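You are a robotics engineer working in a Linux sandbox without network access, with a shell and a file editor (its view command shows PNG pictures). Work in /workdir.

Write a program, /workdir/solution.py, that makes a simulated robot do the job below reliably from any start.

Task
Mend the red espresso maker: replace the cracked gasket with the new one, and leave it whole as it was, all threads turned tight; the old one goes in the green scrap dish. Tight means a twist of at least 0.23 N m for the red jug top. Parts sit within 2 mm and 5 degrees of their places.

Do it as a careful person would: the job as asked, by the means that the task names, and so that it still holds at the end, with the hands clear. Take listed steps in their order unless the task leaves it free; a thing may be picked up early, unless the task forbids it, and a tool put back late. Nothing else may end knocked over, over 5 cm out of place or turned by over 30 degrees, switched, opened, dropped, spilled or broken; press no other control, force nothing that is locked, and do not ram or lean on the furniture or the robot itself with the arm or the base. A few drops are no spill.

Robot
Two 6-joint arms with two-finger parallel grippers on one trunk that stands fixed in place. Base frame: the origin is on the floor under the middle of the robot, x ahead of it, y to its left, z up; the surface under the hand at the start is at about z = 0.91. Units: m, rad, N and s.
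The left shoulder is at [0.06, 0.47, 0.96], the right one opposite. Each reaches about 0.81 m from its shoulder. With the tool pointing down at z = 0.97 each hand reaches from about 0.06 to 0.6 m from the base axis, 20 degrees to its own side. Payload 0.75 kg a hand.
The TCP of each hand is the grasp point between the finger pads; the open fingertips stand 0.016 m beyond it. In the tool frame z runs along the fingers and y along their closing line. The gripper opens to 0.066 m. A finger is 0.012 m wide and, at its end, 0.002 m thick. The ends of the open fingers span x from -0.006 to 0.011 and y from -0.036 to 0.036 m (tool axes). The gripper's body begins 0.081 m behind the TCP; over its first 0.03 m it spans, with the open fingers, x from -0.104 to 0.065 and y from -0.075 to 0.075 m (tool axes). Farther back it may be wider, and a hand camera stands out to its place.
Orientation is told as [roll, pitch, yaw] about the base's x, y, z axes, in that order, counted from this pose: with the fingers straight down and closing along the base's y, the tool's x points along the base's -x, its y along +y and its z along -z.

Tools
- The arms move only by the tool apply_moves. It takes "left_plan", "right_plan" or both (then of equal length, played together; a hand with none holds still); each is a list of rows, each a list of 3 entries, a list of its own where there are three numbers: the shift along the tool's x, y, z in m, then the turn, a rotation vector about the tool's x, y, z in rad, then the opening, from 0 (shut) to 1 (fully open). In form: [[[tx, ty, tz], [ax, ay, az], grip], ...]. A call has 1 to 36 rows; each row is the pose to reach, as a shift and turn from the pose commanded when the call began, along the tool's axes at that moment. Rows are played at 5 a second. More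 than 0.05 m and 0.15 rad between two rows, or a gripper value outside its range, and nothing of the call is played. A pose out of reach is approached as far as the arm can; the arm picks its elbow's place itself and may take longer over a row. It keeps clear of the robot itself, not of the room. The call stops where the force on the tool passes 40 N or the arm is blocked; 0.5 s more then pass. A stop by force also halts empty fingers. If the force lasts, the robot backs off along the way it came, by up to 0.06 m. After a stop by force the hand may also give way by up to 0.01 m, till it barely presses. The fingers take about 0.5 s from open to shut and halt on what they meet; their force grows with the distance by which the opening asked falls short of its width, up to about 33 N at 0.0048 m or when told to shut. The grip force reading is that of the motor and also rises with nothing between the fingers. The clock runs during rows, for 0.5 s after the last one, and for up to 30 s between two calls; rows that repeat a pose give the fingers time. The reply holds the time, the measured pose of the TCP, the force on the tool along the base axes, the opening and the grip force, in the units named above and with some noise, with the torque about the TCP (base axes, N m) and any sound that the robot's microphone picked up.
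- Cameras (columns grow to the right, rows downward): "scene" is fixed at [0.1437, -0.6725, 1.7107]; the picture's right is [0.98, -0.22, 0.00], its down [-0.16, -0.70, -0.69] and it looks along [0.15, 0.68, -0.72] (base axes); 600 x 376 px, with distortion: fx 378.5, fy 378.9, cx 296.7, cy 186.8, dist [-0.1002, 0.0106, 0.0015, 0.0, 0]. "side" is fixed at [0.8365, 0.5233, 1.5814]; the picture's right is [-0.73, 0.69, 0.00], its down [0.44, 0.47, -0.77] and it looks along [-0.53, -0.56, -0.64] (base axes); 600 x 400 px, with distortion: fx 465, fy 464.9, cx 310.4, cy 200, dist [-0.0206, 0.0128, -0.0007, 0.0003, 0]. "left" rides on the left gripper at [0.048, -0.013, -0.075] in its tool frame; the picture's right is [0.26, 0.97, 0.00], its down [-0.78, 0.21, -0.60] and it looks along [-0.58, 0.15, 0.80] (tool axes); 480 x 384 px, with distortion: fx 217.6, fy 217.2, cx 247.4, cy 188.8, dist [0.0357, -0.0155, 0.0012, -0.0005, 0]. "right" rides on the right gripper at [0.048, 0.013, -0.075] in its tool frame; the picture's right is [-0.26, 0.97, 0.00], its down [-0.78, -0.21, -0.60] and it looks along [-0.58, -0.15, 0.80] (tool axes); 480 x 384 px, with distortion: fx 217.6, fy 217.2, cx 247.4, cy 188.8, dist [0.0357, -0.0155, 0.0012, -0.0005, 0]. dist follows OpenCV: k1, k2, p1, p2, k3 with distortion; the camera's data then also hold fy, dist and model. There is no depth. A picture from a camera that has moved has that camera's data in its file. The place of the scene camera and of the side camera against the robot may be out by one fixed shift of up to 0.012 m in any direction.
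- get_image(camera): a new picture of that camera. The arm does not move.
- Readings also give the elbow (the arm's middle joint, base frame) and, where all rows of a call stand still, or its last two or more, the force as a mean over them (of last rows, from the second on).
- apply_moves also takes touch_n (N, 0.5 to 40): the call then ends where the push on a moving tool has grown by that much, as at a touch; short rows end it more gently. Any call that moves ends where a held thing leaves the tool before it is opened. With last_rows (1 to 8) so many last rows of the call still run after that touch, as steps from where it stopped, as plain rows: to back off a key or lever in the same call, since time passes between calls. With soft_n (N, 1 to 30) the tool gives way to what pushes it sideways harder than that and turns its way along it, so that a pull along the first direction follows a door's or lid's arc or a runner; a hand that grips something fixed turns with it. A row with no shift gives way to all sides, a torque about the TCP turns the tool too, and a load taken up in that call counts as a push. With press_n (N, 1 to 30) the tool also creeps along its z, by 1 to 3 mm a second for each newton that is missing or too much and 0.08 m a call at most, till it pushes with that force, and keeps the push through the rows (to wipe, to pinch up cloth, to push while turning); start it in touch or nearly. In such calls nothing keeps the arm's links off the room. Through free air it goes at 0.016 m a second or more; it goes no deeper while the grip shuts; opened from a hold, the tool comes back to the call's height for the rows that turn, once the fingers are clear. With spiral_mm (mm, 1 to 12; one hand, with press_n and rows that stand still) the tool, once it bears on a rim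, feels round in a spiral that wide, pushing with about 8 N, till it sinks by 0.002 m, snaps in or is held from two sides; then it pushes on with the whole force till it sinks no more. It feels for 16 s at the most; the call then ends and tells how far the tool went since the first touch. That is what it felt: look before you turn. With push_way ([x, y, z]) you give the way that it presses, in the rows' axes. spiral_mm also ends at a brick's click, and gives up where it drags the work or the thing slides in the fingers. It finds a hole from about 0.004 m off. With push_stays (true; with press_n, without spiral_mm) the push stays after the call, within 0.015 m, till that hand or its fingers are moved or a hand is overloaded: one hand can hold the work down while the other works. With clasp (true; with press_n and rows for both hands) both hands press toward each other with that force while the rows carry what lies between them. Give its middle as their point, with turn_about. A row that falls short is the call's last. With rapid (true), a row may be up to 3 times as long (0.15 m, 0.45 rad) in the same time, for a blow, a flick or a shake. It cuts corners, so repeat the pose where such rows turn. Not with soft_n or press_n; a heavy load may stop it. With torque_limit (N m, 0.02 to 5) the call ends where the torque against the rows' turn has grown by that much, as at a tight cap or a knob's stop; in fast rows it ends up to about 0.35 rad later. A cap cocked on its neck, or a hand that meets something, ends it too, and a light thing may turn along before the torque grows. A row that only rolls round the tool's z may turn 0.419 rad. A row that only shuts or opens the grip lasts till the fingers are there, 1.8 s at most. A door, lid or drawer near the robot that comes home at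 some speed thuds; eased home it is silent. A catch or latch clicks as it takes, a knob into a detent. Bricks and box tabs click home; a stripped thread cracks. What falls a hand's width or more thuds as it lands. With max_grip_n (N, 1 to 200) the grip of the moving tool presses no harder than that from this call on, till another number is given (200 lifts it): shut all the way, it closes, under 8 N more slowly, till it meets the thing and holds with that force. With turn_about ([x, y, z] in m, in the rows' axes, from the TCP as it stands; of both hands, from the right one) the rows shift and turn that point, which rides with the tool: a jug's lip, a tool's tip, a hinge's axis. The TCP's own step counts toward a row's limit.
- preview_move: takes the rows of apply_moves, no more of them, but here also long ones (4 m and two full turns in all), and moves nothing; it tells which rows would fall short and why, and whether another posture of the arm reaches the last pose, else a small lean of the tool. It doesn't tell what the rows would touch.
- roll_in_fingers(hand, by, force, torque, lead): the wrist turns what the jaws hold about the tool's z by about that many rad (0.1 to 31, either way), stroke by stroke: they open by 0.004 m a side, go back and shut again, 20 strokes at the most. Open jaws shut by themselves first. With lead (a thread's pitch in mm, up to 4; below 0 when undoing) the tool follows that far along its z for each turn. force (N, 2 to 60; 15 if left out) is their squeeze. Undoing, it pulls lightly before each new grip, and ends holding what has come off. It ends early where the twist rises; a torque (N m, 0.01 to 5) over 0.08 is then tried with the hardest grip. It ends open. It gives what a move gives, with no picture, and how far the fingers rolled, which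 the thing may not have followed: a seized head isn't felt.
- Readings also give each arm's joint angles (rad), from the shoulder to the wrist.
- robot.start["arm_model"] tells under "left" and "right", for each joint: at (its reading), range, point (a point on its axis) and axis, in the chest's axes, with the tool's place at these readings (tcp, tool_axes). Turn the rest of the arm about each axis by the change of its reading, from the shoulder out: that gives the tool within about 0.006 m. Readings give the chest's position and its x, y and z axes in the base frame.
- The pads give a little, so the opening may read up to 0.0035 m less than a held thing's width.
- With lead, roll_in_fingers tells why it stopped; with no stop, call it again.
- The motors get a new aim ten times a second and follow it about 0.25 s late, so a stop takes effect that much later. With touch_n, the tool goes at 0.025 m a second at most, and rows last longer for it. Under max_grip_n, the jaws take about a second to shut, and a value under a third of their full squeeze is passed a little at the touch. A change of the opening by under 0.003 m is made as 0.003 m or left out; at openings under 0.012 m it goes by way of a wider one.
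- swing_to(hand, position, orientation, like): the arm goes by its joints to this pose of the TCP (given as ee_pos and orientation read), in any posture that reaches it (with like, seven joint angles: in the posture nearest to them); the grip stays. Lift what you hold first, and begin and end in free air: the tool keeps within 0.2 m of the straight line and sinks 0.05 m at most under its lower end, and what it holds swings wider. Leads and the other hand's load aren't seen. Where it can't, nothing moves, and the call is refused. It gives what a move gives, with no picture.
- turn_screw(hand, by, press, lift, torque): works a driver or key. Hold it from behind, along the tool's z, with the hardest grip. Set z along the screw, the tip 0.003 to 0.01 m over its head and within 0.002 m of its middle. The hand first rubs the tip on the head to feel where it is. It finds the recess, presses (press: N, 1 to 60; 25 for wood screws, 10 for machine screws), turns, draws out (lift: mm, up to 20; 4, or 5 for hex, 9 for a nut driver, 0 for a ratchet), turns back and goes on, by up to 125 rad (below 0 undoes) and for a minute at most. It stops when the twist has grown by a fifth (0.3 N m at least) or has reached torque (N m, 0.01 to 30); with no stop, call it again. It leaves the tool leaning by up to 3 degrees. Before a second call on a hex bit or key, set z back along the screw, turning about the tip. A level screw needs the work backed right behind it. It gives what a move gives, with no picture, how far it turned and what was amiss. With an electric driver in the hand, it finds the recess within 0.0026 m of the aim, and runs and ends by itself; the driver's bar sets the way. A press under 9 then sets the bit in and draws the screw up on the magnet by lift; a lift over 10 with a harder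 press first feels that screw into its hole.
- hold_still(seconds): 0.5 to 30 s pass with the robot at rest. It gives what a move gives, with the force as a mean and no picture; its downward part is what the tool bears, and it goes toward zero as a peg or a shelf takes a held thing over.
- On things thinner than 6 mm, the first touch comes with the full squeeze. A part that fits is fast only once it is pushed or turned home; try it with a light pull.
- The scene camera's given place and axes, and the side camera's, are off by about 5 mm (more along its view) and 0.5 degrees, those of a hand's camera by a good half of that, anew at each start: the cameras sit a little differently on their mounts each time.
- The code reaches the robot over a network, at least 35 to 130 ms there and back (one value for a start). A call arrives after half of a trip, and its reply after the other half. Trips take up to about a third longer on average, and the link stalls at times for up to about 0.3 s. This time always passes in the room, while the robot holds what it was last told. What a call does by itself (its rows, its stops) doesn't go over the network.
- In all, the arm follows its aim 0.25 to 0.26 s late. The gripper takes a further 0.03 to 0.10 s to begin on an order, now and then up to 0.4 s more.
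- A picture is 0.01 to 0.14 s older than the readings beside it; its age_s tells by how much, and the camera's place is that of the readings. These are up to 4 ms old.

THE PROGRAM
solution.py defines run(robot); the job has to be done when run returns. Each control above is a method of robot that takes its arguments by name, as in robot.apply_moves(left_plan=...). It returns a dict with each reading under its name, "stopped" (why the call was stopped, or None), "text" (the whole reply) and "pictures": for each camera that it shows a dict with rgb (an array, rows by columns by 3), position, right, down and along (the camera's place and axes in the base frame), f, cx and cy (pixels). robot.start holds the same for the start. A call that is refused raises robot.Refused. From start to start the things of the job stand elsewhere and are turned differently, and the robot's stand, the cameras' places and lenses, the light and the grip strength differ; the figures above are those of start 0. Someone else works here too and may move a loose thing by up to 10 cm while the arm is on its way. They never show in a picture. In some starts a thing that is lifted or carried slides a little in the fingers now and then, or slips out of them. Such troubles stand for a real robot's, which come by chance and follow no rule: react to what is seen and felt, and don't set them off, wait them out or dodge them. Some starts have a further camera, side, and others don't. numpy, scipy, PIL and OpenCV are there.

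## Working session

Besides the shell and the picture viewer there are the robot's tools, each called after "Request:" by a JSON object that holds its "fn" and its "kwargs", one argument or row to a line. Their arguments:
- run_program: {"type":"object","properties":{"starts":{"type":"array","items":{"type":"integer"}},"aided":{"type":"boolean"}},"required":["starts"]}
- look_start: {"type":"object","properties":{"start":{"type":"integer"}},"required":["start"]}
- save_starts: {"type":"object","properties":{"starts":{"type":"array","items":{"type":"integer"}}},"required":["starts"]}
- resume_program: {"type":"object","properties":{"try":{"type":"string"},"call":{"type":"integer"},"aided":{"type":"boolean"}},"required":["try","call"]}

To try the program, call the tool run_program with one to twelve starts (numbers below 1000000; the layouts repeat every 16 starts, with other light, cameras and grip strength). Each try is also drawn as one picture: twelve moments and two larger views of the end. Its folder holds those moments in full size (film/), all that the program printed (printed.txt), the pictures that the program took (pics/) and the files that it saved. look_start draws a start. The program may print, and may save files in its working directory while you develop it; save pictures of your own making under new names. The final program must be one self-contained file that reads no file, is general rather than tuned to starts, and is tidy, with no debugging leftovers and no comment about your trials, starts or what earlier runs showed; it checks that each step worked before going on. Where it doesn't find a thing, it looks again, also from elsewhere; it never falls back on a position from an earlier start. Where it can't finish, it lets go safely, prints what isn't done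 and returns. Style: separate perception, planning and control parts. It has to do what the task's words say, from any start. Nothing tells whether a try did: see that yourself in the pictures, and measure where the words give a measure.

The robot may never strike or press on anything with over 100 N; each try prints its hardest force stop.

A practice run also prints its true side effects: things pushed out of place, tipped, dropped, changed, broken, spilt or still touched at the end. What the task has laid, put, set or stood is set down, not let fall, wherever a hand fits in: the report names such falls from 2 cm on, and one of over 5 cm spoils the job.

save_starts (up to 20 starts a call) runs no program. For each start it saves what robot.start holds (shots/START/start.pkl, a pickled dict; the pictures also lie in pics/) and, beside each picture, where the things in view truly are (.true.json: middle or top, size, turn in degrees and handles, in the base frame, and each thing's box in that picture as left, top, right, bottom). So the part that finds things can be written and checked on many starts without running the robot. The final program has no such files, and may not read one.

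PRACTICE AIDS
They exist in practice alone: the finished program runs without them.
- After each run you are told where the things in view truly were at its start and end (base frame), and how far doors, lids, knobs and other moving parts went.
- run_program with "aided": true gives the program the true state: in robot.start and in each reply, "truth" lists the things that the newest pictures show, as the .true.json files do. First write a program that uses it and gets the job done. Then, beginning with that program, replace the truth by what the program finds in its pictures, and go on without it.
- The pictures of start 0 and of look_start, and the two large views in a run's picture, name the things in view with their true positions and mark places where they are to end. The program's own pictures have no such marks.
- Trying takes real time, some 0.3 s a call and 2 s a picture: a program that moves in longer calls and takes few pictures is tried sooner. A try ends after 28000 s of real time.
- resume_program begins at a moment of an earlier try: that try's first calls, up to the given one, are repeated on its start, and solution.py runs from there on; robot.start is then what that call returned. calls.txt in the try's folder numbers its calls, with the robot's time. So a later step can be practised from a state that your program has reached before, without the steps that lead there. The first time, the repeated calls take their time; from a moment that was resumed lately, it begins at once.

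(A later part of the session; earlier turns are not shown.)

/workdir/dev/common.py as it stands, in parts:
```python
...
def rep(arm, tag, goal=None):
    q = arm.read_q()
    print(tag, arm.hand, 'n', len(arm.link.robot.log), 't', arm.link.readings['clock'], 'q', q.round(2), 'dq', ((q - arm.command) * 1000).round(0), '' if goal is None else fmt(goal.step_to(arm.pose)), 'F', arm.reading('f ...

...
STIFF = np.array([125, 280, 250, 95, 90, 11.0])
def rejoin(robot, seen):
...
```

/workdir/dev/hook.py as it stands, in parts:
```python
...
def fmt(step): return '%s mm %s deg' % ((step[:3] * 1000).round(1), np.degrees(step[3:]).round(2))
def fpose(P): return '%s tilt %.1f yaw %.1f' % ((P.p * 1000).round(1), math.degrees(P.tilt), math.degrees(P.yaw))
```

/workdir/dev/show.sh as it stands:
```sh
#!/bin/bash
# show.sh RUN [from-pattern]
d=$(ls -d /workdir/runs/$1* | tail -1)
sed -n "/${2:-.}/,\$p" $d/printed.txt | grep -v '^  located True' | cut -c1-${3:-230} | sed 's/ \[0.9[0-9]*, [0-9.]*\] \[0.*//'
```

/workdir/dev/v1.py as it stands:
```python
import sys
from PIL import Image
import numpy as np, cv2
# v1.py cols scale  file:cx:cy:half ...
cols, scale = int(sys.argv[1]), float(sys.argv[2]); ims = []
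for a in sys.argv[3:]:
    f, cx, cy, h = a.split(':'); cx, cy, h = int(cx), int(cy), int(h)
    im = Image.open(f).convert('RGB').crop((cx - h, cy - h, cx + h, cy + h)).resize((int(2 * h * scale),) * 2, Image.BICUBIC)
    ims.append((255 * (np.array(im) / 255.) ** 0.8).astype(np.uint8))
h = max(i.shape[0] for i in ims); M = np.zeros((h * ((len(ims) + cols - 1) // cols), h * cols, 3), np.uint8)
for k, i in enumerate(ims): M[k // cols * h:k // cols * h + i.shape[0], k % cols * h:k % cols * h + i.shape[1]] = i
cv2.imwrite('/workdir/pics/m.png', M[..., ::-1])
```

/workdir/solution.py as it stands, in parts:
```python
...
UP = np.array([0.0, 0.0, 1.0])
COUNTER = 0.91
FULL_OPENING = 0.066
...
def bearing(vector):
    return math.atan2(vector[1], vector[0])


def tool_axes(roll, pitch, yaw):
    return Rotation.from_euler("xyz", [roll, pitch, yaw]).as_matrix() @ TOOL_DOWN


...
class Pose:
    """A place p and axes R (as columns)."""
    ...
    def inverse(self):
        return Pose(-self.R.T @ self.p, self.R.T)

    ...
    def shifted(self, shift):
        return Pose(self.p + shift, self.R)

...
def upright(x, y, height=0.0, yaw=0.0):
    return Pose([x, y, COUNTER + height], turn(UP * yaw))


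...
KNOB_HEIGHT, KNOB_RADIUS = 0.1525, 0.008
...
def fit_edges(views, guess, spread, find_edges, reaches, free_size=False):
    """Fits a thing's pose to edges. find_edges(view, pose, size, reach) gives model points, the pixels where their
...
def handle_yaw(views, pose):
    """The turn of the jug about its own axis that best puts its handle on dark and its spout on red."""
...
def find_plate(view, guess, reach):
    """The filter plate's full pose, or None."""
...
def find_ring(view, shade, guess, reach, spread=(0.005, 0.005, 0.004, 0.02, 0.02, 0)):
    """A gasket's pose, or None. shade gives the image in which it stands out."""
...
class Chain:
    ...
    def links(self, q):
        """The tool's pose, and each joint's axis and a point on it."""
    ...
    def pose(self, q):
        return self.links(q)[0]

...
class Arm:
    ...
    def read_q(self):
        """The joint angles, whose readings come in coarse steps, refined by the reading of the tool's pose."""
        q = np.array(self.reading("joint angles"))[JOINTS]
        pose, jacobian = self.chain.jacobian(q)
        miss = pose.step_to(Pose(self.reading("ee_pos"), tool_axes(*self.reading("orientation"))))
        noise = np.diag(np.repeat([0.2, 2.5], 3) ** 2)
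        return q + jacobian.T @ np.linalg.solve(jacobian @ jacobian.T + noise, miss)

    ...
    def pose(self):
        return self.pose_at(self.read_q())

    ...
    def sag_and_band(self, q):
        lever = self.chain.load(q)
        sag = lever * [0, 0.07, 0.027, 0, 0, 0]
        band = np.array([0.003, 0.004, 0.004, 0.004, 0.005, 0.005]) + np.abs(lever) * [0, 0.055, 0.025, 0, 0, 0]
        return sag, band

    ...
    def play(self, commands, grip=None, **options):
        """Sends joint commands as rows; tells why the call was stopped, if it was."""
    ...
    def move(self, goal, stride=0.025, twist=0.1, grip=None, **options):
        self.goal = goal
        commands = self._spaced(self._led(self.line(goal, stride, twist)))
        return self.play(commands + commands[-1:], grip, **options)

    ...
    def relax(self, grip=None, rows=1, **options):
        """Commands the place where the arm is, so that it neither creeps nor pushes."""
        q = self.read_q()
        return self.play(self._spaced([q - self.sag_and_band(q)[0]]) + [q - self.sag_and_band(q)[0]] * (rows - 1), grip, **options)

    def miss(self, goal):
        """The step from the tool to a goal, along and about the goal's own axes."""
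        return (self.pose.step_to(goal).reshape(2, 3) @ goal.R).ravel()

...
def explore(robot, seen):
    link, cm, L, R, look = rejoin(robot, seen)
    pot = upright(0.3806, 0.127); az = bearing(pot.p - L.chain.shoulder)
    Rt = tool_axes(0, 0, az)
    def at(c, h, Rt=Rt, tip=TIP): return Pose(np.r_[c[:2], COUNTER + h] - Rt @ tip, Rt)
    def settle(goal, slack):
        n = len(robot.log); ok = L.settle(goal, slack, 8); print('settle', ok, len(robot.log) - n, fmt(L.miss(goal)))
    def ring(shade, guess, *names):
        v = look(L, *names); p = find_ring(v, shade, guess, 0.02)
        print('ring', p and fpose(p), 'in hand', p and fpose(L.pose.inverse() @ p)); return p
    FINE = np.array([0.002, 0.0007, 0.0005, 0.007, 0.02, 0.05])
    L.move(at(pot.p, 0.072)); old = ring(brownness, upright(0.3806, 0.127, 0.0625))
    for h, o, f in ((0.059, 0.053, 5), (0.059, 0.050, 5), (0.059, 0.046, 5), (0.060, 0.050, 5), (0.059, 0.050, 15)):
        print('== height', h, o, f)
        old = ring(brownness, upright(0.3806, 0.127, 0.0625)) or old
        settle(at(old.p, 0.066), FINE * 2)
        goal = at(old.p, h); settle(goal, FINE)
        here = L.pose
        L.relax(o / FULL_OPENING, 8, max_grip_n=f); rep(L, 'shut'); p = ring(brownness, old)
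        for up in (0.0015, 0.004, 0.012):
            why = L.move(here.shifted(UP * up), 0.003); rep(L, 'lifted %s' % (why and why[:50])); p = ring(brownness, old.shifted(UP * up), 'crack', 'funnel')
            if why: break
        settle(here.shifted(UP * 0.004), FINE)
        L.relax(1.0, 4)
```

```bash
cd /workdir; dev/show.sh 021 '== height' 300| sed 's/q \[.*\] o /o /'; P=runs/021_start0/pics; python3 dev/v1.py 5 2 $(for f in $(ls $P/*left.png | sed -n '2,21p'); do echo $f:272:160:90; done)
```

```text
== height 0.059 0.053 5
ring [380.9 127.  972. ] tilt 0.4 yaw 0.0 in hand [ 3.4  0.6 21.4] tilt 179.9 yaw 133.1
settle True 1 [-1.   0.5  0.1] mm [ 0.04 -0.23  0.05] deg
settle True 4 [-0. -0.  0.] mm [ 0.15 -0.69  0.05] deg
shut left n 19 t 289.5 o 0.0559 5.8 None
ring [381.1 126.9 971.8] tilt 0.4 yaw -0.0 in hand [ 4.5  0.1 14.1] tilt 179.7 yaw 133.0
lifted stopped in row 2 (left hand): the held thing left  left n 22 t 292.6 o 0.0519 5.3 None
      truth two-cup funnel [0.379, 0.12, 0.944] -120.0 0
      truth cracked gasket [0.378, 0.12, 0.972] -120.0 1
ring [382.3 127.8 968.2] tilt 4.9 yaw 0.1 in hand [ 2.7  1.1 19.8] tilt 174.0 yaw 132.9
settle True 7 [-0.3  0.2  0.1] mm [-0.07  0.11  0.04] deg
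== height 0.059 0.05 5
ring [380.3 127.  971.9] tilt 1.0 yaw 0.0 in hand [ 4.6 -0.  17.5] tilt 179.4 yaw 133.2
settle True 3 [-1.1  0.3 -0.1] mm [-0.14 -0.15  0.05] deg
settle True 3 [ 0.7 -0.  -0.4] mm [-0.03 -0.48  0.05] deg
shut left n 39 t 319.0 o 0.0556 7.1 None
ring [380.4 127.1 972.1] tilt 1.1 yaw 0.0 in hand [ 5.2  0.1 12.6] tilt 179.3 yaw 133.2
lifted None left n 41 t 321.2 o 0.0544 6.4 None
      truth two-cup funnel [0.378, 0.119, 0.944] -122.0 0
      truth cracked gasket [0.378, 0.119, 0.971] -125.0 0
ring [381.2 127.2 969.9] tilt 1.0 yaw 0.0 in hand [ 3.2  0.3 15.7] tilt 178.2 yaw 133.1
lifted stopped in row 3 (left hand): the held thing left  left n 44 t 324.4 o 0.0498 2.0 None
      truth two-cup funnel [0.379, 0.118, 0.944] -123.0 0
      truth cracked gasket [0.378, 0.119, 0.973] -125.0 0
ring [382.1 127.6 967.7] tilt 11.7 yaw 0.1 in hand [ 3.6  1.9 22. ] tilt 167.8 yaw 133.0
settle True 1 [-0.6  0.   0.4] mm [ 0.02 -0.13  0.04] deg
== height 0.059 0.046 5
ring [380.6 126.9 972. ] tilt 1.5 yaw 0.0 in hand [ 4.1  0.1 17.9] tilt 179.1 yaw 133.2
settle True 1 [-0.8  0.1  0.9] mm [-0.06 -0.22  0.09] deg
settle True 2 [ 0.5 -0.  -0.4] mm [-0.06  0.12 -0.18] deg
shut left n 52 t 335.3 o 0.0556 6.2 None
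ring [380.7 126.9 972.1] tilt 1.2 yaw 0.0 in hand [ 5.7 -0.1 13.1] tilt 178.5 yaw 132.9
lifted None left n 54 t 337.5 o 0.0519 3.7 None
      truth two-cup funnel [0.379, 0.118, 0.944] -124.0 0
      truth cracked gasket [0.378, 0.119, 0.972] -125.0 0
ring [381.9 126.7 969. ] tilt 3.6 yaw 0.1 in hand [ 4.2  0.7 18.3] tilt 176.5 yaw 132.8
lifted stopped in row 2 (left hand): the held thing left  left n 57 t 340.6 o 0.0462 0.1 None
      truth two-cup funnel [0.38, 0.119, 0.944] -125.0 0
      truth cracked gasket [0.38, 0.12, 0.971] -125.0 0
ring [381.8 128.2 972.2] tilt 1.7 yaw 0.0 in hand [ 4.9  3.3 18.7] tilt 178.1 yaw 132.9
settle True 1 [-0.9  0.1  0.2] mm [ 0.12 -0.58  0.01] deg
== height 0.06 0.05 5
ring [381.8 128.3 972. ] tilt 1.0 yaw 0.0 in hand [ 4.5  1.5 17.9] tilt 179.3 yaw 133.0
settle True 5 [ 1.  -0.1  0.9] mm [ 0.08 -0.05  0.01] deg
settle True 4 [ 1.3 -0.3 -0.3] mm [ 0.16 -0.54 -0.11] deg
shut left n 71 t 361.6 o 0.0556 5.3 None
ring [382.  128.4 972.4] tilt 1.3 yaw 0.0 in hand [ 5.6 -0.1 13.6] tilt 179.2 yaw 133.0
lifted None left n 73 t 363.8 o 0.0503 0.4 None
      truth two-cup funnel [0.38, 0.119, 0.944] -125.0 0
      truth cracked gasket [0.38, 0.12, 0.972] -125.0 1
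ring [383.8 129.6 968.2] tilt 13.2 yaw -0.0 in hand [ 4.7  2.2 20.4] tilt 166.2 yaw 133.0
lifted stopped in row 1 (left hand): the held thing left  left n 76 t 366.4 o 0.0496 0.1 None
      truth two-cup funnel [0.38, 0.12, 0.944] -126.0 0
      truth cracked gasket [0.382, 0.122, 0.972] -126.0 3
ring [384.  131.4 972.9] tilt 3.9 yaw -0.1 in hand [ 6.   3.6 18.3] tilt 175.7 yaw 133.0
settle True 2 [-0.2  0.2 -0.2] mm [ 0.08 -0.01 -0.05] deg
== height 0.059 0.05 15
ring [384.  131.4 973.2] tilt 3.7 yaw -0.1 in hand [ 6.2  3.6 16.8] tilt 175.9 yaw 133.0
settle True 3 [ 0.4  0.  -0.4] mm [ 0.19 -0.43  0.31] deg
settle True 3 [-0.7  0.3  0.5] mm [ 0.19  0.14 -0.06] deg
shut left n 88 t 384.6 o 0.0502 0.3 None
ring [386.4 131.6 967.2] tilt 13.8 yaw -0.5 in hand [ 1.8  2.6 18.5] tilt 166.1 yaw 133.6
lifted None left n 90 t 386.4 o 0.0502 0.4 None
      truth two-cup funnel [0.38, 0.121, 0.944] -125.0 0
      truth cracked gasket [0.382, 0.123, 0.972] -125.0 3
ring [386.7 132.1 967.7] tilt 12.7 yaw -0.4 in hand [ 1.8  2.3 19.6] tilt 167.0 yaw 133.4
lifted None left n 92 t 388.1 o 0.0502 0.1 None
      truth two-cup funnel [0.38, 0.121, 0.944] -124.0 0
      truth cracked gasket [0.384, 0.124, 0.972] -126.0 3
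ring [386.6 132.9 971.9] tilt 5.5 yaw -0.1 in hand [ 2.6  3.  17.1] tilt 174.2 yaw 133.1
lifted None left n 94 t 390.5 o 0.0502 0.3 None
      truth two-cup funnel [0.38, 0.121, 0.944] -124.0 0
      truth cracked gasket [0.384, 0.125, 0.972] -125.0 4
ring None in hand None
settle True 2 [-0.5  0.4 -0.5] mm [ 0.09  0.08 -0.05] deg
```

View /workdir/pics/m.png

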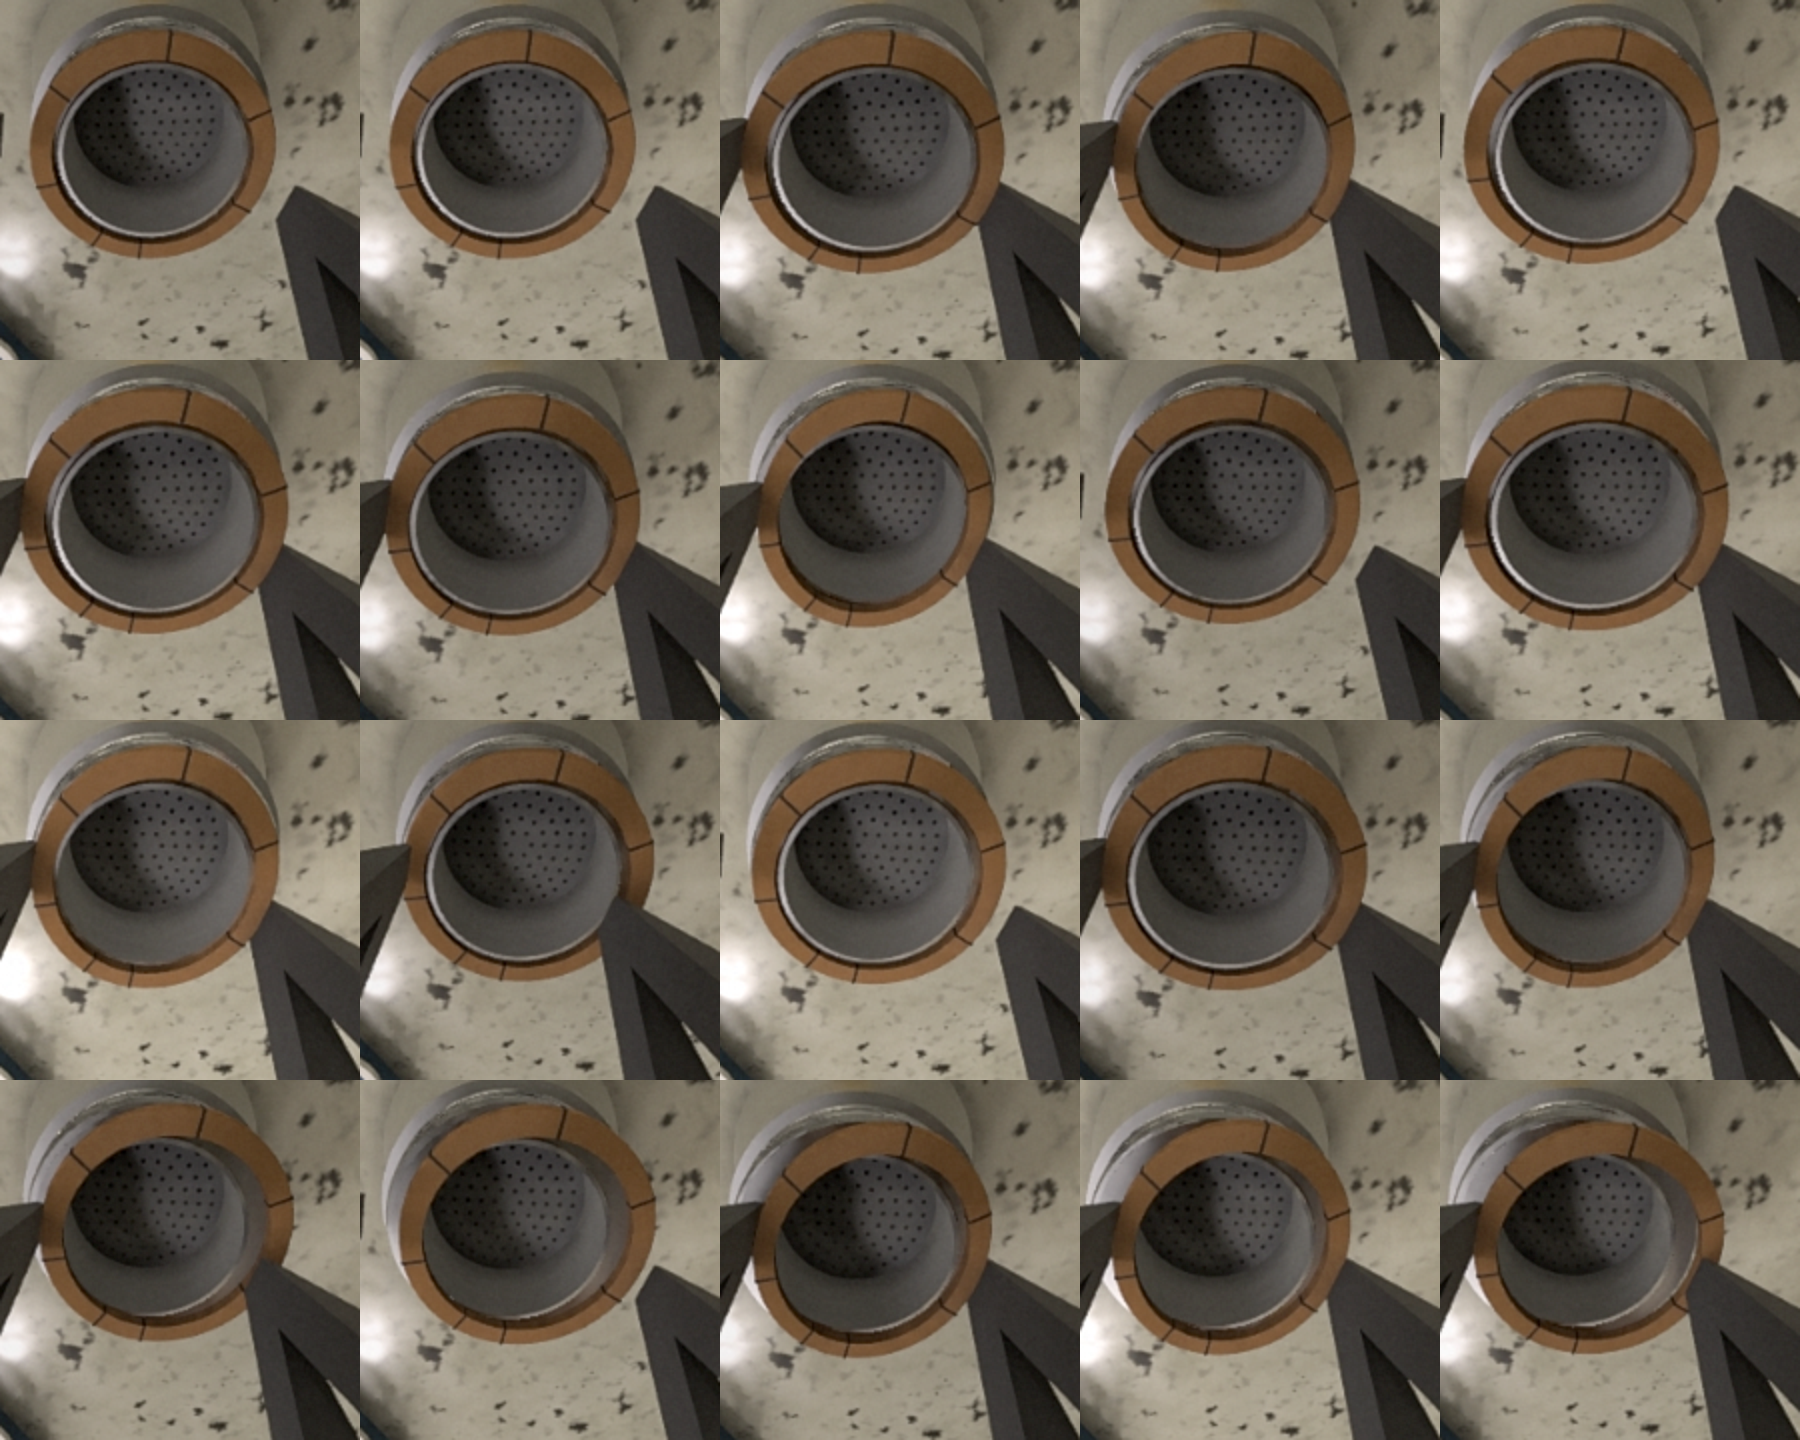

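```bash
cd /workdir; cat > dev/e18.py <<'E'
RESUME = ('012', 8)
TIP = np.array([0.0045, 0, 0.0166])
def explore(robot, seen):
    link, cm, L, R, look = rejoin(robot, seen)
    pot = upright(0.3806, 0.127); az = bearing(pot.p - L.chain.shoulder)
    Rt = tool_axes(0, 0.115, az); print('corners', (Rt @ np.array([[0.00937, 0, 0.01717], [-0.00052, 0, 0.01604]]).T)[2])
    def at(c, h, Rt=Rt, tip=TIP): return Pose(np.r_[c[:2], COUNTER + h] - Rt @ tip, Rt)
    def wall(ring, depth): return Pose(ring.p - UP * depth + Rt[:, 1] * -0.0255 - Rt @ TIP, Rt)
    def settle(goal, slack):
        n = len(robot.log); ok = L.settle(goal, slack, 12); print('settle', ok, len(robot.log) - n, fmt(L.miss(goal)))
    def ring(shade, guess, *names):
        v = look(L, *names); p = find_ring(v, shade, guess, 0.02, (0.005, 0.005, 0.004, 0.1, 0.1, 0))
        print('ring', p and fpose(p), 'in hand', p and fpose(L.pose.inverse() @ p)); return p
    FINE = np.array([0.002, 0.0007, 0.0003, 0.01, 0.02, 0.05])
    L.move(at(pot.p, 0.075)); old = ring(brownness, upright(0.3806, 0.127, 0.0625))
    for d, f in ((0.0013, 5), (0.0013, 15), (0.0008, 5), (0.0018, 5)):
        print('== height', d, f)
        L.move(wall(old, -0.006), grip=0.016 / FULL_OPENING)
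        old = ring(brownness, upright(0.3806, 0.127, 0.0625)) or old
        settle(wall(old, -0.003), FINE * 2); old = ring(brownness, upright(0.3806, 0.127, 0.0625)) or old
        goal = wall(old, d); settle(goal, FINE)
        here = L.pose
        L.relax(0, 8, max_grip_n=f); rep(L, 'shut'); p = ring(brownness, old)
        for up in (0.003, 0.012):
            why = L.move(here.shifted(UP * up), 0.003); rep(L, 'lifted %s' % (why and why[:50])); p = ring(brownness, old.shifted(UP * up), 'crack', 'funnel')
            if why: break
        else: settle(here.shifted(UP * 0.004), FINE * 2); settle(here.shifted(UP * 0.0005), FINE * [0.5, 1, 1.5, 1, 1, 1])
        L.relax(0.016 / FULL_OPENING, 4); L.move(L.pose.shifted(UP * 0.006), 0.003)
E
cat src/*.py dev/hook.py dev/common.py dev/e18.py > solution.py
```

```text
(no output)
```

Request:
{"fn": "resume_program", "kwargs": {
  "try": "018_start0",
  "call": 186,
  "aided": true
}}

```text
start 0: the program ran to its end; ended at 429 s after 113 calls; force stops 0; side effects: none; picture: runs/022_start0/film.png
truly, at the start (base frame, m): two-cup boiler middle [0.379, 0.115, 0.939], turned -136.0 degrees; new gasket middle [0.442, -0.023, 0.932], turned -96.0 degrees; red jug top middle [0.387, 0.123, 1.013], turned -136.0 degrees; scrap top [0.485, 0.299, 0.914], turned 148.0 degrees; green scrap dish middle [0.485, 0.299, 0.919], turned 148.0 degrees; spares box middle [0.442, -0.023, 0.92], turned -96.0 degrees; kitchen scale tare button middle [0.664, 0.185, 0.929], slid to -0.0 (shut 0.0, open 0.002)
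truly, at the end (base frame, m): two-cup boiler middle [0.383, 0.115, 0.939], turned -125.0 degrees; two-cup funnel middle [0.383, 0.116, 0.944], turned -133.0 degrees; new gasket middle [0.442, -0.023, 0.932], turned -96.0 degrees; filter plate middle [0.343, 0.21, 0.913], turned -114.0 degrees; red jug top middle [0.339, 0.32, 0.963], turned 172.0 degrees; cracked gasket middle [0.384, 0.116, 0.971], turned -130.0 degrees; scrap top [0.485, 0.299, 0.914], turned 148.0 degrees; spares box middle [0.442, -0.023, 0.92], turned -96.0 degrees; green scrap dish middle [0.485, 0.299, 0.919], turned 148.0 degrees; kitchen scale tare button middle [0.664, 0.185, 0.929], slid to -0.0 (shut 0.0, open 0.002); pantry cupboard drawer middle [0.54, 0.285, 0.781], slid to 0.0 (shut 0.0, open 0.475); saucer middle [0.7, 0.05, 0.918], turned -90.0 degrees; top cutlery unit drawer middle [0.54, -0.148, 0.78], slid to 0.0 (shut 0.0, open 0.475); saucer middle [0.68, -0.09, 0.918], turned -90.0 degrees; kitchen scale middle [0.75, 0.24, 0.919], turned -90.0 degrees
truly, parts that move: kitchen scale tare button slides from 0 (shut) to 2 (open) mm: -0 at the start, -0 to -0 on the way, -0 at the end; pantry cupboard drawer slides from 0 (shut) to 475 (open) mm: 0 at the start, 0 to 0 on the way, 0 at the end; top cutlery unit drawer slides from 0 (shut) to 475 (open) mm: 0 at the start, 0 to 0 on the way, 0 at the end
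ted None left n 80 t 370.4 q [0.84 0.54 0.99 0.11 1.73 0.04] dq [ -0.  12.  26.  -1. -17.   0.]  F [-4.8, 5.0, -2.7] T [-0.06, -0.13, 0.05] o 0.0044 10.8 None
  located True 199 surprise [-0.2 -0.1  0. ] mm [-0.    0.02 -0.01] deg
      truth two-cup funnel [0.381, 0.112, 0.944] -130.0 0 [0.918, 0.971] [0.054, 0.054, 0.053]
      truth cracked gasket [0.381, 0.114, 0.981] -125.0 1 [0.978, 0.983] [0.057, 0.057, 0.004]
ring [384.1 123.6 979.9] tilt 3.2 yaw 0.1 in hand [ 3.9 27.1 16.8] tilt 170.2 yaw 132.5
settle True 1 [ 1.1 -0.1  0.1] mm [ 0.01 -0.42  0.02] deg
settle True 1 [-0.2  0.  -0.1] mm [ 0.14 -0.6  -0.04] deg
== height 0.0018 5
  located True 209 surprise [ 0.1  0.2 -0.1] mm [0.01 0.03 0.05] deg
ring [382.9 122.9 972.2] tilt 1.6 yaw 0.0 in hand [ 3.3 27.2 22.5] tilt 175.1 yaw 132.9
settle True 2 [0.9 0.4 0.5] mm [0.06 0.15 0.16] deg
  located True 213 surprise [-0.1 -0.1  0.1] mm [-0.01  0.03  0.  ] deg
ring [383.  122.8 972.3] tilt 2.8 yaw 0.0 in hand [ 5.  26.  20.1] tilt 176.2 yaw 133.2
settle True 3 [ 1.  -0.3  0.2] mm [ 0.14 -0.37  0.01] deg
shut left n 94 t 389.2 q [0.84 0.55 1.   0.11 1.72 0.04] dq [-0. 26.  5. -0.  1.  0.]  F [0.1, 1.9, -1.1] T [-0.1, -0.05, 0.01] o 0.0065 4.1 None
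  located True 169 surprise [ 0.  -0.2 -0. ] mm [-0.02 -0.03  0.  ] deg
ring [383.2 120.8 973.2] tilt 1.5 yaw 0.0 in hand [ 4.  24.1 14.3] tilt 174.6 yaw 132.9
lifted None left n 96 t 391.2 q [0.84 0.55 0.99 0.11 1.73 0.04] dq [ 1. 21.  7. -0. -2.  1.]  F [-4.1, 5.0, -2.6] T [-0.09, -0.03, 0.01] o 0.0 10.5 None
  located True 273 surprise [ 0.2  0.2 -0.1] mm [-0.    0.01  0.04] deg
      truth two-cup funnel [0.381, 0.112, 0.944] -132.0 0 [0.918, 0.971] [0.054, 0.054, 0.053]
      truth cracked gasket [0.383, 0.113, 0.972] -128.0 2 [0.969, 0.975] [0.057, 0.057, 0.004]
ring [386.1 122.7 969.9] tilt 0.9 yaw -0.0 in hand [ 3.2 27.4 22.4] tilt 172.5 yaw 132.9
lifted None left n 98 t 393.1 q [0.84 0.55 0.96 0.11 1.76 0.04] dq [ 0.  7.  8. -0. -3.  0.]  F [-6.8, 7.7, -2.9] T [-0.04, -0.13, 0.02] o 0.0 10.3 None
  located True 314 surprise [-0.  -0.  -0.1] mm [0.01 0.   0.03] deg
      truth two-cup funnel [0.381, 0.112, 0.944] -132.0 0 [0.918, 0.971] [0.054, 0.054, 0.053]
      truth cracked gasket [0.383, 0.113, 0.972] -128.0 2 [0.969, 0.975] [0.057, 0.057, 0.004]
ring [386.3 122.8 969.1] tilt 1.3 yaw -0.0 in hand [ 1.8 27.6 32.7] tilt 172.1 yaw 132.9
settle True 8 [ 1.   0.3 -0.2] mm [-0.03 -1.56 -0.09] deg
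settle False 12 [-0.2  0.4  1.8] mm [ 0.2  -0.36 -0.05] deg
```

```bash
cd /workdir; dev/show.sh 022 'corners' 300| sed 's/q \[.*\] o /o /'; P=runs/022_start0/pics; python3 dev/v1.py 5 1.5 $(for f in $(ls $P/*left.png | sed -n '2,16p'); do echo $f:290:170:120; done)
```

```text
corners [-0.016 -0.016]
ring [381.  127.1 972. ] tilt 0.7 yaw 0.0 in hand [ 2.4  0.7 26.3] tilt 173.9 yaw 133.0
== height 0.0013 5
ring [381.  127.3 972. ] tilt 0.8 yaw -0.0 in hand [ 3.5 27.1 18.7] tilt 173.6 yaw 133.1
settle True 3 [ 0.   0.2 -0.3] mm [-0.06  0.19  0.2 ] deg
ring [381.1 127.5 971.9] tilt 0.7 yaw -0.0 in hand [ 4.  25.8 19.2] tilt 173.7 yaw 133.1
settle True 2 [ 0.9  0.2 -0.3] mm [-0.11 -0.28  0.19] deg
shut left n 21 t 292.1 o 0.0051 7.3 None
ring [384.6 127.2 967.7] tilt 4.1 yaw 0.0 in hand [ 2.3 28.  19.2] tilt 169.6 yaw 132.7
lifted None left n 23 t 293.6 o 0.0051 7.8 None
      truth two-cup funnel [0.38, 0.114, 0.948] -124.0 1
      truth cracked gasket [0.381, 0.116, 0.976] -124.0 2
ring [384.9 126.7 972.1] tilt 4.2 yaw 0.0 in hand [ 2.3 28.  18.7] tilt 169.4 yaw 132.8
lifted None left n 25 t 295.5 o 0.0051 6.8 None
      truth two-cup funnel [0.379, 0.115, 0.954] -124.0 1
      truth cracked gasket [0.381, 0.117, 0.982] -124.0 1
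ring [384.5 127.5 978. ] tilt 4.3 yaw 0.0 in hand [ 2.2 28.1 18.9] tilt 168.9 yaw 132.5
settle True 4 [ 0.7 -0.7 -0.2] mm [ 0.33 -0.55  0.12] deg
settle True 2 [0.7 0.3 0.1] mm [ 0.09 -0.31 -0.05] deg
== height 0.0013 15
ring [381.9 123.6 973.1] tilt 3.7 yaw 0.1 in hand [-0.8 23.3 22. ] tilt 177.1 yaw 132.8
settle True 5 [-2.4  0.   0.6] mm [ 0.02  1.16 -0.14] deg
ring [382.1 123.7 972.5] tilt 3.1 yaw 0.0 in hand [ 2.  25.6 20.8] tilt 177.6 yaw 132.9
settle True 5 [0.2 0.2 0. ] mm [-0.28  0.07  0.08] deg
shut left n 48 t 328.6 o 0.0043 17.2 None
ring [383.9 124.2 969.2] tilt 3.4 yaw 0.1 in hand [ 3.7 27.4 18.6] tilt 171.2 yaw 132.6
lifted None left n 50 t 330.3 o 0.0043 16.8 None
      truth two-cup funnel [0.38, 0.113, 0.944] -125.0 0
      truth cracked gasket [0.381, 0.114, 0.975] -123.0 1
ring [384.1 123.8 974.3] tilt 3.1 yaw 0.0 in hand [ 3.8 27.3 16.9] tilt 170.6 yaw 132.8
lifted None left n 52 t 332.1 o 0.0043 17.4 None
      truth two-cup funnel [0.38, 0.113, 0.944] -125.0 0
      truth cracked gasket [0.381, 0.114, 0.985] -123.0 1
ring [384.3 123.6 982.7] tilt 2.7 yaw 0.1 in hand [ 3.6 27.6 18.3] tilt 171.5 yaw 132.8
settle True 4 [ 1.4 -0.4  0.3] mm [ 0.37 -1.56  0.18] deg
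settle True 6 [0.1 0.5 0.1] mm [ 0.1  -0.77  0.01] deg
== height 0.0008 5
ring [381.8 122.3 972.1] tilt 1.4 yaw -0.0 in hand [ 3.7 24.1 24.1] tilt 174.0 yaw 132.9
settle True 1 [-0.1  0.5 -0.5] mm [ 0.08 -0.61 -0.11] deg
ring [382.  122.5 971.9] tilt 1.2 yaw -0.0 in hand [ 3.9 26.  19.4] tilt 172.8 yaw 132.7
settle True 6 [ 0.2 -0.7 -0.1] mm [ 0.37 -0.1  -0.06] deg
shut left n 76 t 367.2 o 0.0044 10.9 None
ring [384.5 123.5 969.8] tilt 3.6 yaw 0.0 in hand [ 3.7 27.2 18.3] tilt 170.8 yaw 132.5
lifted None left n 78 t 368.6 o 0.0044 10.5 None
      truth two-cup funnel [0.381, 0.112, 0.944] -130.0 0
      truth cracked gasket [0.382, 0.113, 0.976] -125.0 1
ring [385.1 123.1 975. ] tilt 3.5 yaw 0.1 in hand [ 3.8 27.4 17.5] tilt 170.2 yaw 132.5
lifted None left n 80 t 370.4 o 0.0044 10.8 None
      truth two-cup funnel [0.381, 0.112, 0.944] -130.0 0
      truth cracked gasket [0.381, 0.114, 0.981] -125.0 1
ring [384.1 123.6 979.9] tilt 3.2 yaw 0.1 in hand [ 3.9 27.1 16.8] tilt 170.2 yaw 132.5
settle True 1 [ 1.1 -0.1  0.1] mm [ 0.01 -0.42  0.02] deg
settle True 1 [-0.2  0.  -0.1] mm [ 0.14 -0.6  -0.04] deg
== height 0.0018 5
ring [382.9 122.9 972.2] tilt 1.6 yaw 0.0 in hand [ 3.3 27.2 22.5] tilt 175.1 yaw 132.9
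settle True 2 [0.9 0.4 0.5] mm [0.06 0.15 0.16] deg
ring [383.  122.8 972.3] tilt 2.8 yaw 0.0 in hand [ 5.  26.  20.1] tilt 176.2 yaw 133.2
settle True 3 [ 1.  -0.3  0.2] mm [ 0.14 -0.37  0.01] deg
shut left n 94 t 389.2 o 0.0065 4.1 None
ring [383.2 120.8 973.2] tilt 1.5 yaw 0.0 in hand [ 4.  24.1 14.3] tilt 174.6 yaw 132.9
lifted None left n 96 t 391.2 o 0.0 10.5 None
      truth two-cup funnel [0.381, 0.112, 0.944] -132.0 0
      truth cracked gasket [0.383, 0.113, 0.972] -128.0 2
ring [386.1 122.7 969.9] tilt 0.9 yaw -0.0 in hand [ 3.2 27.4 22.4] tilt 172.5 yaw 132.9
lifted None left n 98 t 393.1 o 0.0 10.3 None
      truth two-cup funnel [0.381, 0.112, 0.944] -132.0 0
      truth cracked gasket [0.383, 0.113, 0.972] -128.0 2
ring [386.3 122.8 969.1] tilt 1.3 yaw -0.0 in hand [ 1.8 27.6 32.7] tilt 172.1 yaw 132.9
settle True 8 [ 1.   0.3 -0.2] mm [-0.03 -1.56 -0.09] deg
settle False 12 [-0.2  0.4  1.8] mm [ 0.2  -0.36 -0.05] deg
```

View /workdir/pics/m.png

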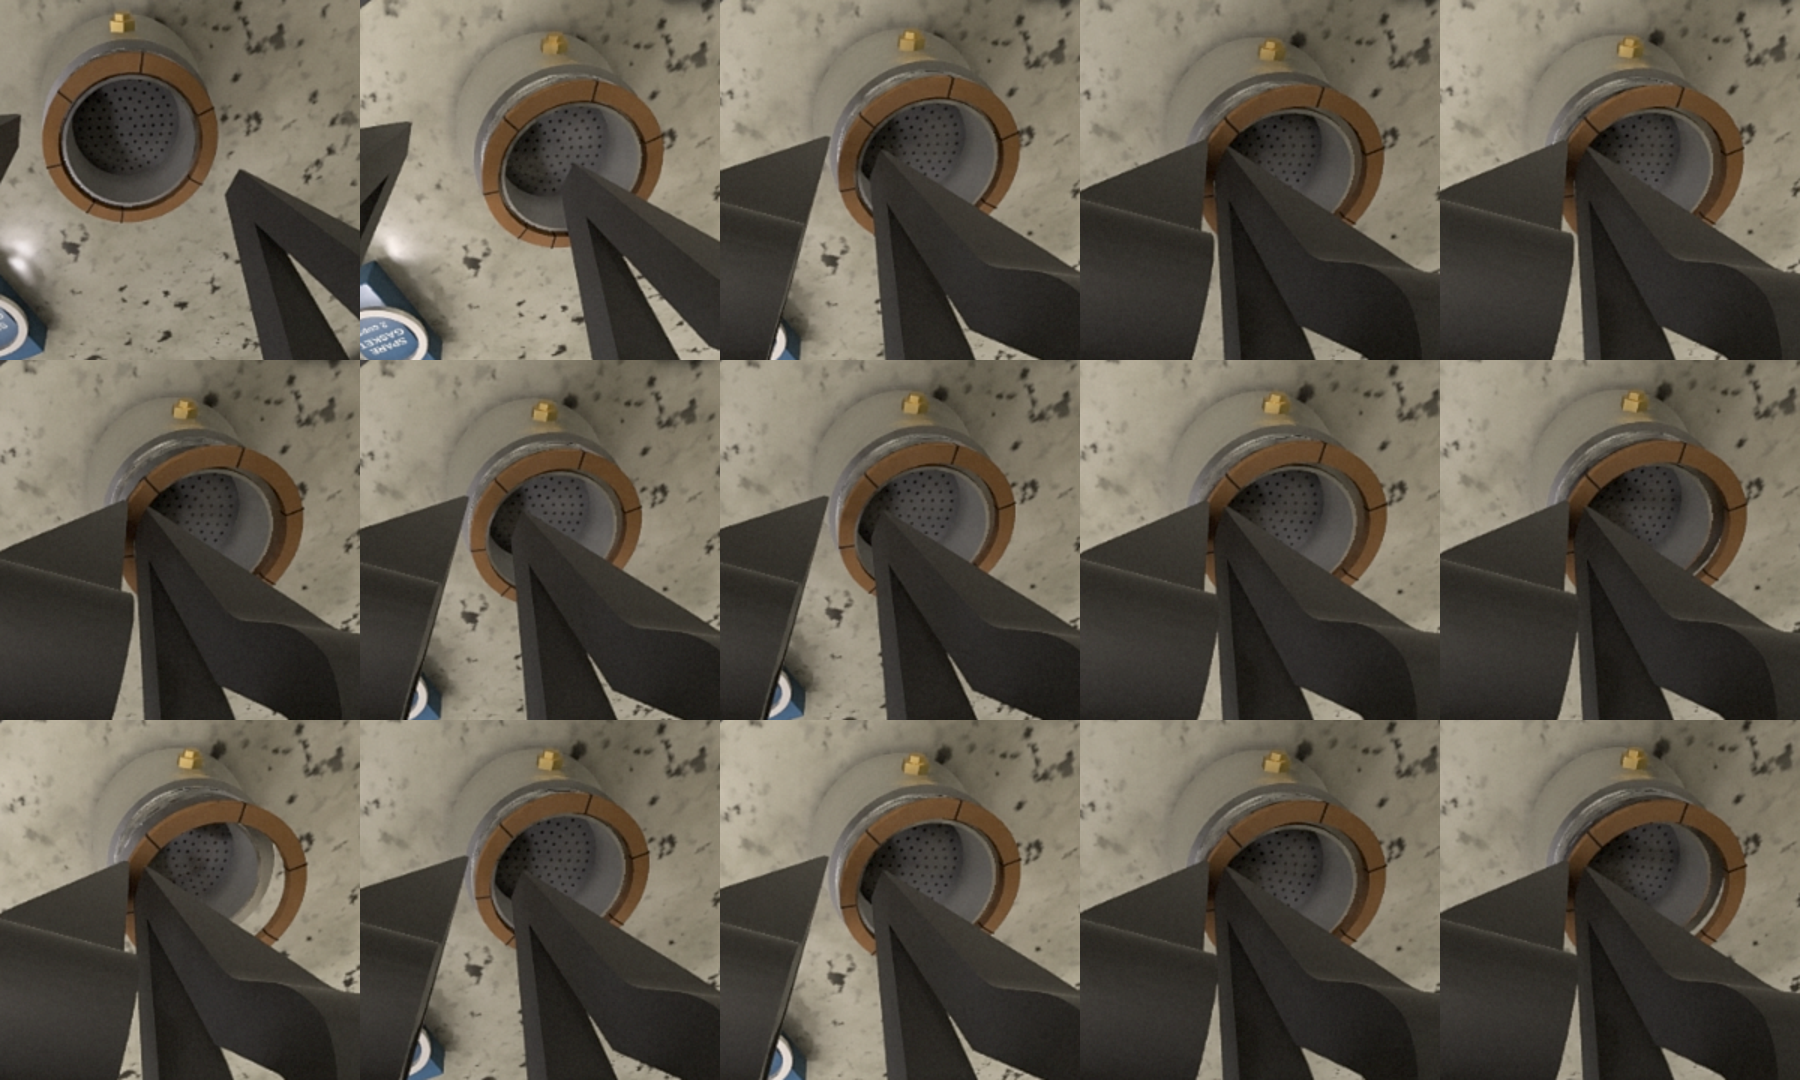

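```bash
cd /workdir; cat > dev/e19.py <<'E'
RESUME = ('012', 8)
TIP = np.array([0.0045, 0, 0.0166])
def explore(robot, seen):
    link, cm, L, R, look = rejoin(robot, seen)
    pot = upright(0.3806, 0.127); az = bearing(pot.p - L.chain.shoulder)
    def settle(goal, slack):
        n = len(robot.log); ok = L.settle(goal, slack, 12); print('settle', ok, len(robot.log) - n, fmt(L.miss(goal)))
    def offset(q, F):
        pose, axes, points = L.chain.links(q)
        return np.cross(axes, pose.p - points)[:, 2] * -F / STIFF
    FINE = np.array([0.0005, 0.0005, 0.001, 0.004, 0.004, 0.05])
    L.move(Pose(pot.p + UP * 0.11, tool_axes(0, 0, az))); v = look(L); plate = find_plate(v, upright(0.3806, 0.127, 0.064), 0.02); print('plate', fpose(plate))
    L.move(Pose(pot.p + UP * 0.16, tool_axes(0, 0, az)))
    jug = upright(0.333, 0.329, -0.049); az2 = bearing(jug.p - L.chain.shoulder); rel = 2.5
    Rt = tool_axes(0, 0, az2 + rel)
    L.move(Pose(jug.p + UP * 0.2, tool_axes(0, 0, az2))); v = look(L)
    jug, size, share = fit_edges([v], jug, [.01, .01, 0.0, 0, 0, 0], jug_edges, (25, 15, 8, 4, 3)); jug = handle_yaw([v], jug); print('jug', fpose(jug), share)
    L.move(Pose(jug.p + UP * 0.185, Rt)); v = look(L)
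    jug, size, share = fit_edges([v], jug, [.01, .01, 0.0, 0, 0, 0], jug_edges, (8, 4, 3)); print('jug', fpose(jug), share)
    goal = Pose(jug.p + UP * KNOB_HEIGHT - Rt @ [0.001, 0, 0.007], Rt)
    L.move(goal, 0.01, grip=0.5); settle(goal, FINE * 2)
    L.relax(0.0, 4, max_grip_n=200); rep(L, 'shut', goal); v = look(L, 'jug')
    j, size, share = fit_edges([v], jug, [.01, .01, 0.0, 0, 0, 0], jug_edges, (8, 4, 3)); print('jug', fpose(j), share)
    held = L.pose.inverse() @ j; print('held', fpose(held))
    L.move(L.pose.shifted(UP * 0.078), 0.015); rep(L, 'lifted'); v = look(L, 'jug')
    j, size, share = fit_edges([v], L.pose @ held, [.003, .003, 0.003, 0, 0, 0], jug_edges, (8, 4, 3)); print('held', fpose(L.pose.inverse() @ j), share)
    yaw = j.yaw + az - az2
    def over(h): return upright(*plate.p[:2], h, yaw) @ held.inverse()
    L.move(over(0.028)); rep(L, 'over', L.goal); v = look(L); settle(over(0.022), FINE); 
    def watch():
        v = look(L); w = look(R, 'jug', 'boiler', 'plate', 'crack'); g = L.pose @ held; print('expected', fpose(g))
        j, size, share = fit_edges([v, w], g, [.003, .003, 0.003, 0.03, 0.03, 0], jug_edges, (8, 4, 3)); print('seen    ', fpose(j), share)
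    watch()
    for h in (0.018, 0.014, 0.010, 0.006, 0.002):
        L.move(over(h), 0.002); rep(L, 'down %s' % h, L.goal); watch()
    print('CALLS', len(robot.log))
    sgn = np.sign(L.chain.links(L.read_q())[1][5][2])
    q = L.read_q(); base = q - L.sag_and_band(q)[0]
    L.play([base + offset(q, 10)] * 2); rep(L, 'press'); watch()
    for k in range(6):
        c = L.command.copy()
        L.play([c + [0, 0, 0, 0, 0, -sgn * 0.85 * (i + 1) / 6] + offset(q, 1.0) * (i + 1) / 6 for i in range(6)]); rep(L, 'roll'); watch()
E
cat src/*.py dev/hook.py dev/common.py dev/e19.py > solution.py
```

```text
(no output)
```

Request:
{"fn": "resume_program", "kwargs": {
  "try": "012_start0",
  "call": 152,
  "aided": true
}}

```text
start 0: the program ran to its end; ended at 300 s after 62 calls; force stops 0; side effects: sp top is still touched; picture: runs/023_start0/film.png
truly, at the start (base frame, m): two-cup boiler middle [0.379, 0.115, 0.939], turned -136.0 degrees; new gasket middle [0.442, -0.023, 0.932], turned -96.0 degrees; red jug top middle [0.387, 0.123, 1.013], turned -136.0 degrees; scrap top [0.485, 0.299, 0.914], turned 148.0 degrees; green scrap dish middle [0.485, 0.299, 0.919], turned 148.0 degrees; spares box middle [0.442, -0.023, 0.92], turned -96.0 degrees; kitchen scale tare button middle [0.664, 0.185, 0.929], slid to -0.0 (shut 0.0, open 0.002)
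truly, at the end (base frame, m): two-cup boiler middle [0.378, 0.12, 0.939], turned -125.0 degrees; new gasket middle [0.442, -0.023, 0.932], turned -96.0 degrees; filter plate middle [0.378, 0.12, 0.974], turned -125.0 degrees; red jug top middle [0.386, 0.128, 1.016], turned -136.0 degrees; cracked gasket middle [0.378, 0.12, 0.971], turned -125.0 degrees; scrap top [0.485, 0.299, 0.914], turned 148.0 degrees; spares box middle [0.442, -0.023, 0.92], turned -96.0 degrees; green scrap dish middle [0.485, 0.299, 0.919], turned 148.0 degrees; kitchen scale tare button middle [0.664, 0.185, 0.929], slid to -0.0 (shut 0.0, open 0.002); saucer middle [0.7, 0.05, 0.918], turned -90.0 degrees; pantry cupboard drawer middle [0.54, 0.285, 0.781], slid to 0.0 (shut 0.0, open 0.475); top cutlery unit drawer middle [0.54, -0.148, 0.78], slid to 0.0 (shut 0.0, open 0.475); saucer middle [0.68, -0.09, 0.918], turned -90.0 degrees; kitchen scale middle [0.75, 0.24, 0.919], turned -90.0 degrees
truly, parts that move: kitchen scale tare button slides from 0 (shut) to 2 (open) mm: -0 at the start, -0 to -0 on the way, -0 at the end; pantry cupboard drawer slides from 0 (shut) to 475 (open) mm: 0 at the start, 0 to 0 on the way, 0 at the end; top cutlery unit drawer slides from 0 (shut) to 475 (open) mm: 0 at the start, 0 to 0 on the way, 0 at the end
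, 0.971] -123.0 0 [0.969, 0.973] [0.057, 0.057, 0.004]
expected [382.6 126.3 914.7] tilt 1.4 yaw -173.5
seen     [380.7 126.1 914.6] tilt 1.1 yaw -173.5 0.8012048192771084
roll left n 62 t 293.1 q [ 0.79  0.41  0.96  0.11  1.77 -0.9 ] dq [ 2.  1. -4.  3.  1. 16.]  F [-3.6, 2.6, 2.2] T [-0.15, -0.03, 0.07] o 0.015 33.4 None
  located True 400 surprise [-0.7 -0.3 -0.4] mm [ 0.02 -0.03  0.05] deg
  located True 321 surprise [ 0.1 -0.1  0. ] mm [0.01 0.01 0.01] deg
      truth two-cup boiler [0.377, 0.12, 0.939] -124.0 0 [0.91, 0.968] [0.077, 0.077, 0.058]
      truth filter plate [0.377, 0.12, 0.974] -124.0 0 [0.971, 0.977] [0.056, 0.056, 0.005]
      truth red jug top [0.369, 0.127, 1.017] -40.0 0 [0.963, 1.071] [0.117, 0.074, 0.107]
      truth cracked gasket [0.378, 0.12, 0.971] -124.0 0 [0.969, 0.973] [0.057, 0.057, 0.004]
expected [381.9 126.1 913.7] tilt 1.4 yaw 138.3
seen     [378.3 125.9 913.7] tilt 1.1 yaw 138.3 0.7888198757763976
roll left n 65 t 296.3 q [ 0.79  0.41  0.96  0.11  1.77 -1.75] dq [ 2.  1. -6.  3.  1. 11.]  F [3.0, -2.6, 11.3] T [0.19, 0.13, 0.06] o 0.0151 33.0 None
  located True 177 surprise [-0.5  0.5  0.6] mm [ 0.09  0.09 -0.04] deg
  located True 340 surprise [-0.1  0.1 -0.1] mm [-0.   -0.01  0.  ] deg
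      truth two-cup boiler [0.377, 0.12, 0.939] -124.0 0 [0.91, 0.968] [0.077, 0.077, 0.058]
      truth filter plate [0.378, 0.12, 0.974] -124.0 0 [0.971, 0.977] [0.056, 0.056, 0.005]
      truth red jug top [0.377, 0.131, 1.016] -88.0 0 [0.963, 1.07] [0.117, 0.074, 0.107]
      truth cracked gasket [0.378, 0.12, 0.971] -124.0 0 [0.969, 0.973] [0.057, 0.057, 0.004]
expected [380.9 125.9 913.6] tilt 1.1 yaw 89.2
seen     [379.5 128.2 913.7] tilt 0.2 yaw 89.2 0.7483443708609272
roll left n 68 t 299.4 q [ 0.79  0.41  0.96  0.11  1.77 -2.6 ] dq [ 2. -1. -5.  1.  1. 16.]  F [-2.3, 1.6, 3.3] T [-0.24, -0.06, 0.09] o 0.0151 32.6 None
  located True 207 surprise [-0.1  0.4 -0.2] mm [-0.    0.02  0.02] deg
  located True 329 surprise [ 0.1 -0.   0. ] mm [ 0.01  0.   -0.01] deg
      truth two-cup boiler [0.378, 0.12, 0.939] -125.0 0 [0.91, 0.968] [0.077, 0.077, 0.058]
      truth filter plate [0.378, 0.12, 0.974] -125.0 0 [0.971, 0.977] [0.056, 0.056, 0.005]
      truth red jug top [0.386, 0.128, 1.016] -136.0 0 [0.962, 1.069] [0.117, 0.074, 0.107]
      truth cracked gasket [0.378, 0.12, 0.971] -125.0 0 [0.969, 0.973] [0.057, 0.057, 0.004]
expected [380.2 127.  912.8] tilt 0.6 yaw 40.9
seen     [377.1 129.  913.1] tilt 1.0 yaw 40.9 0.7875
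```

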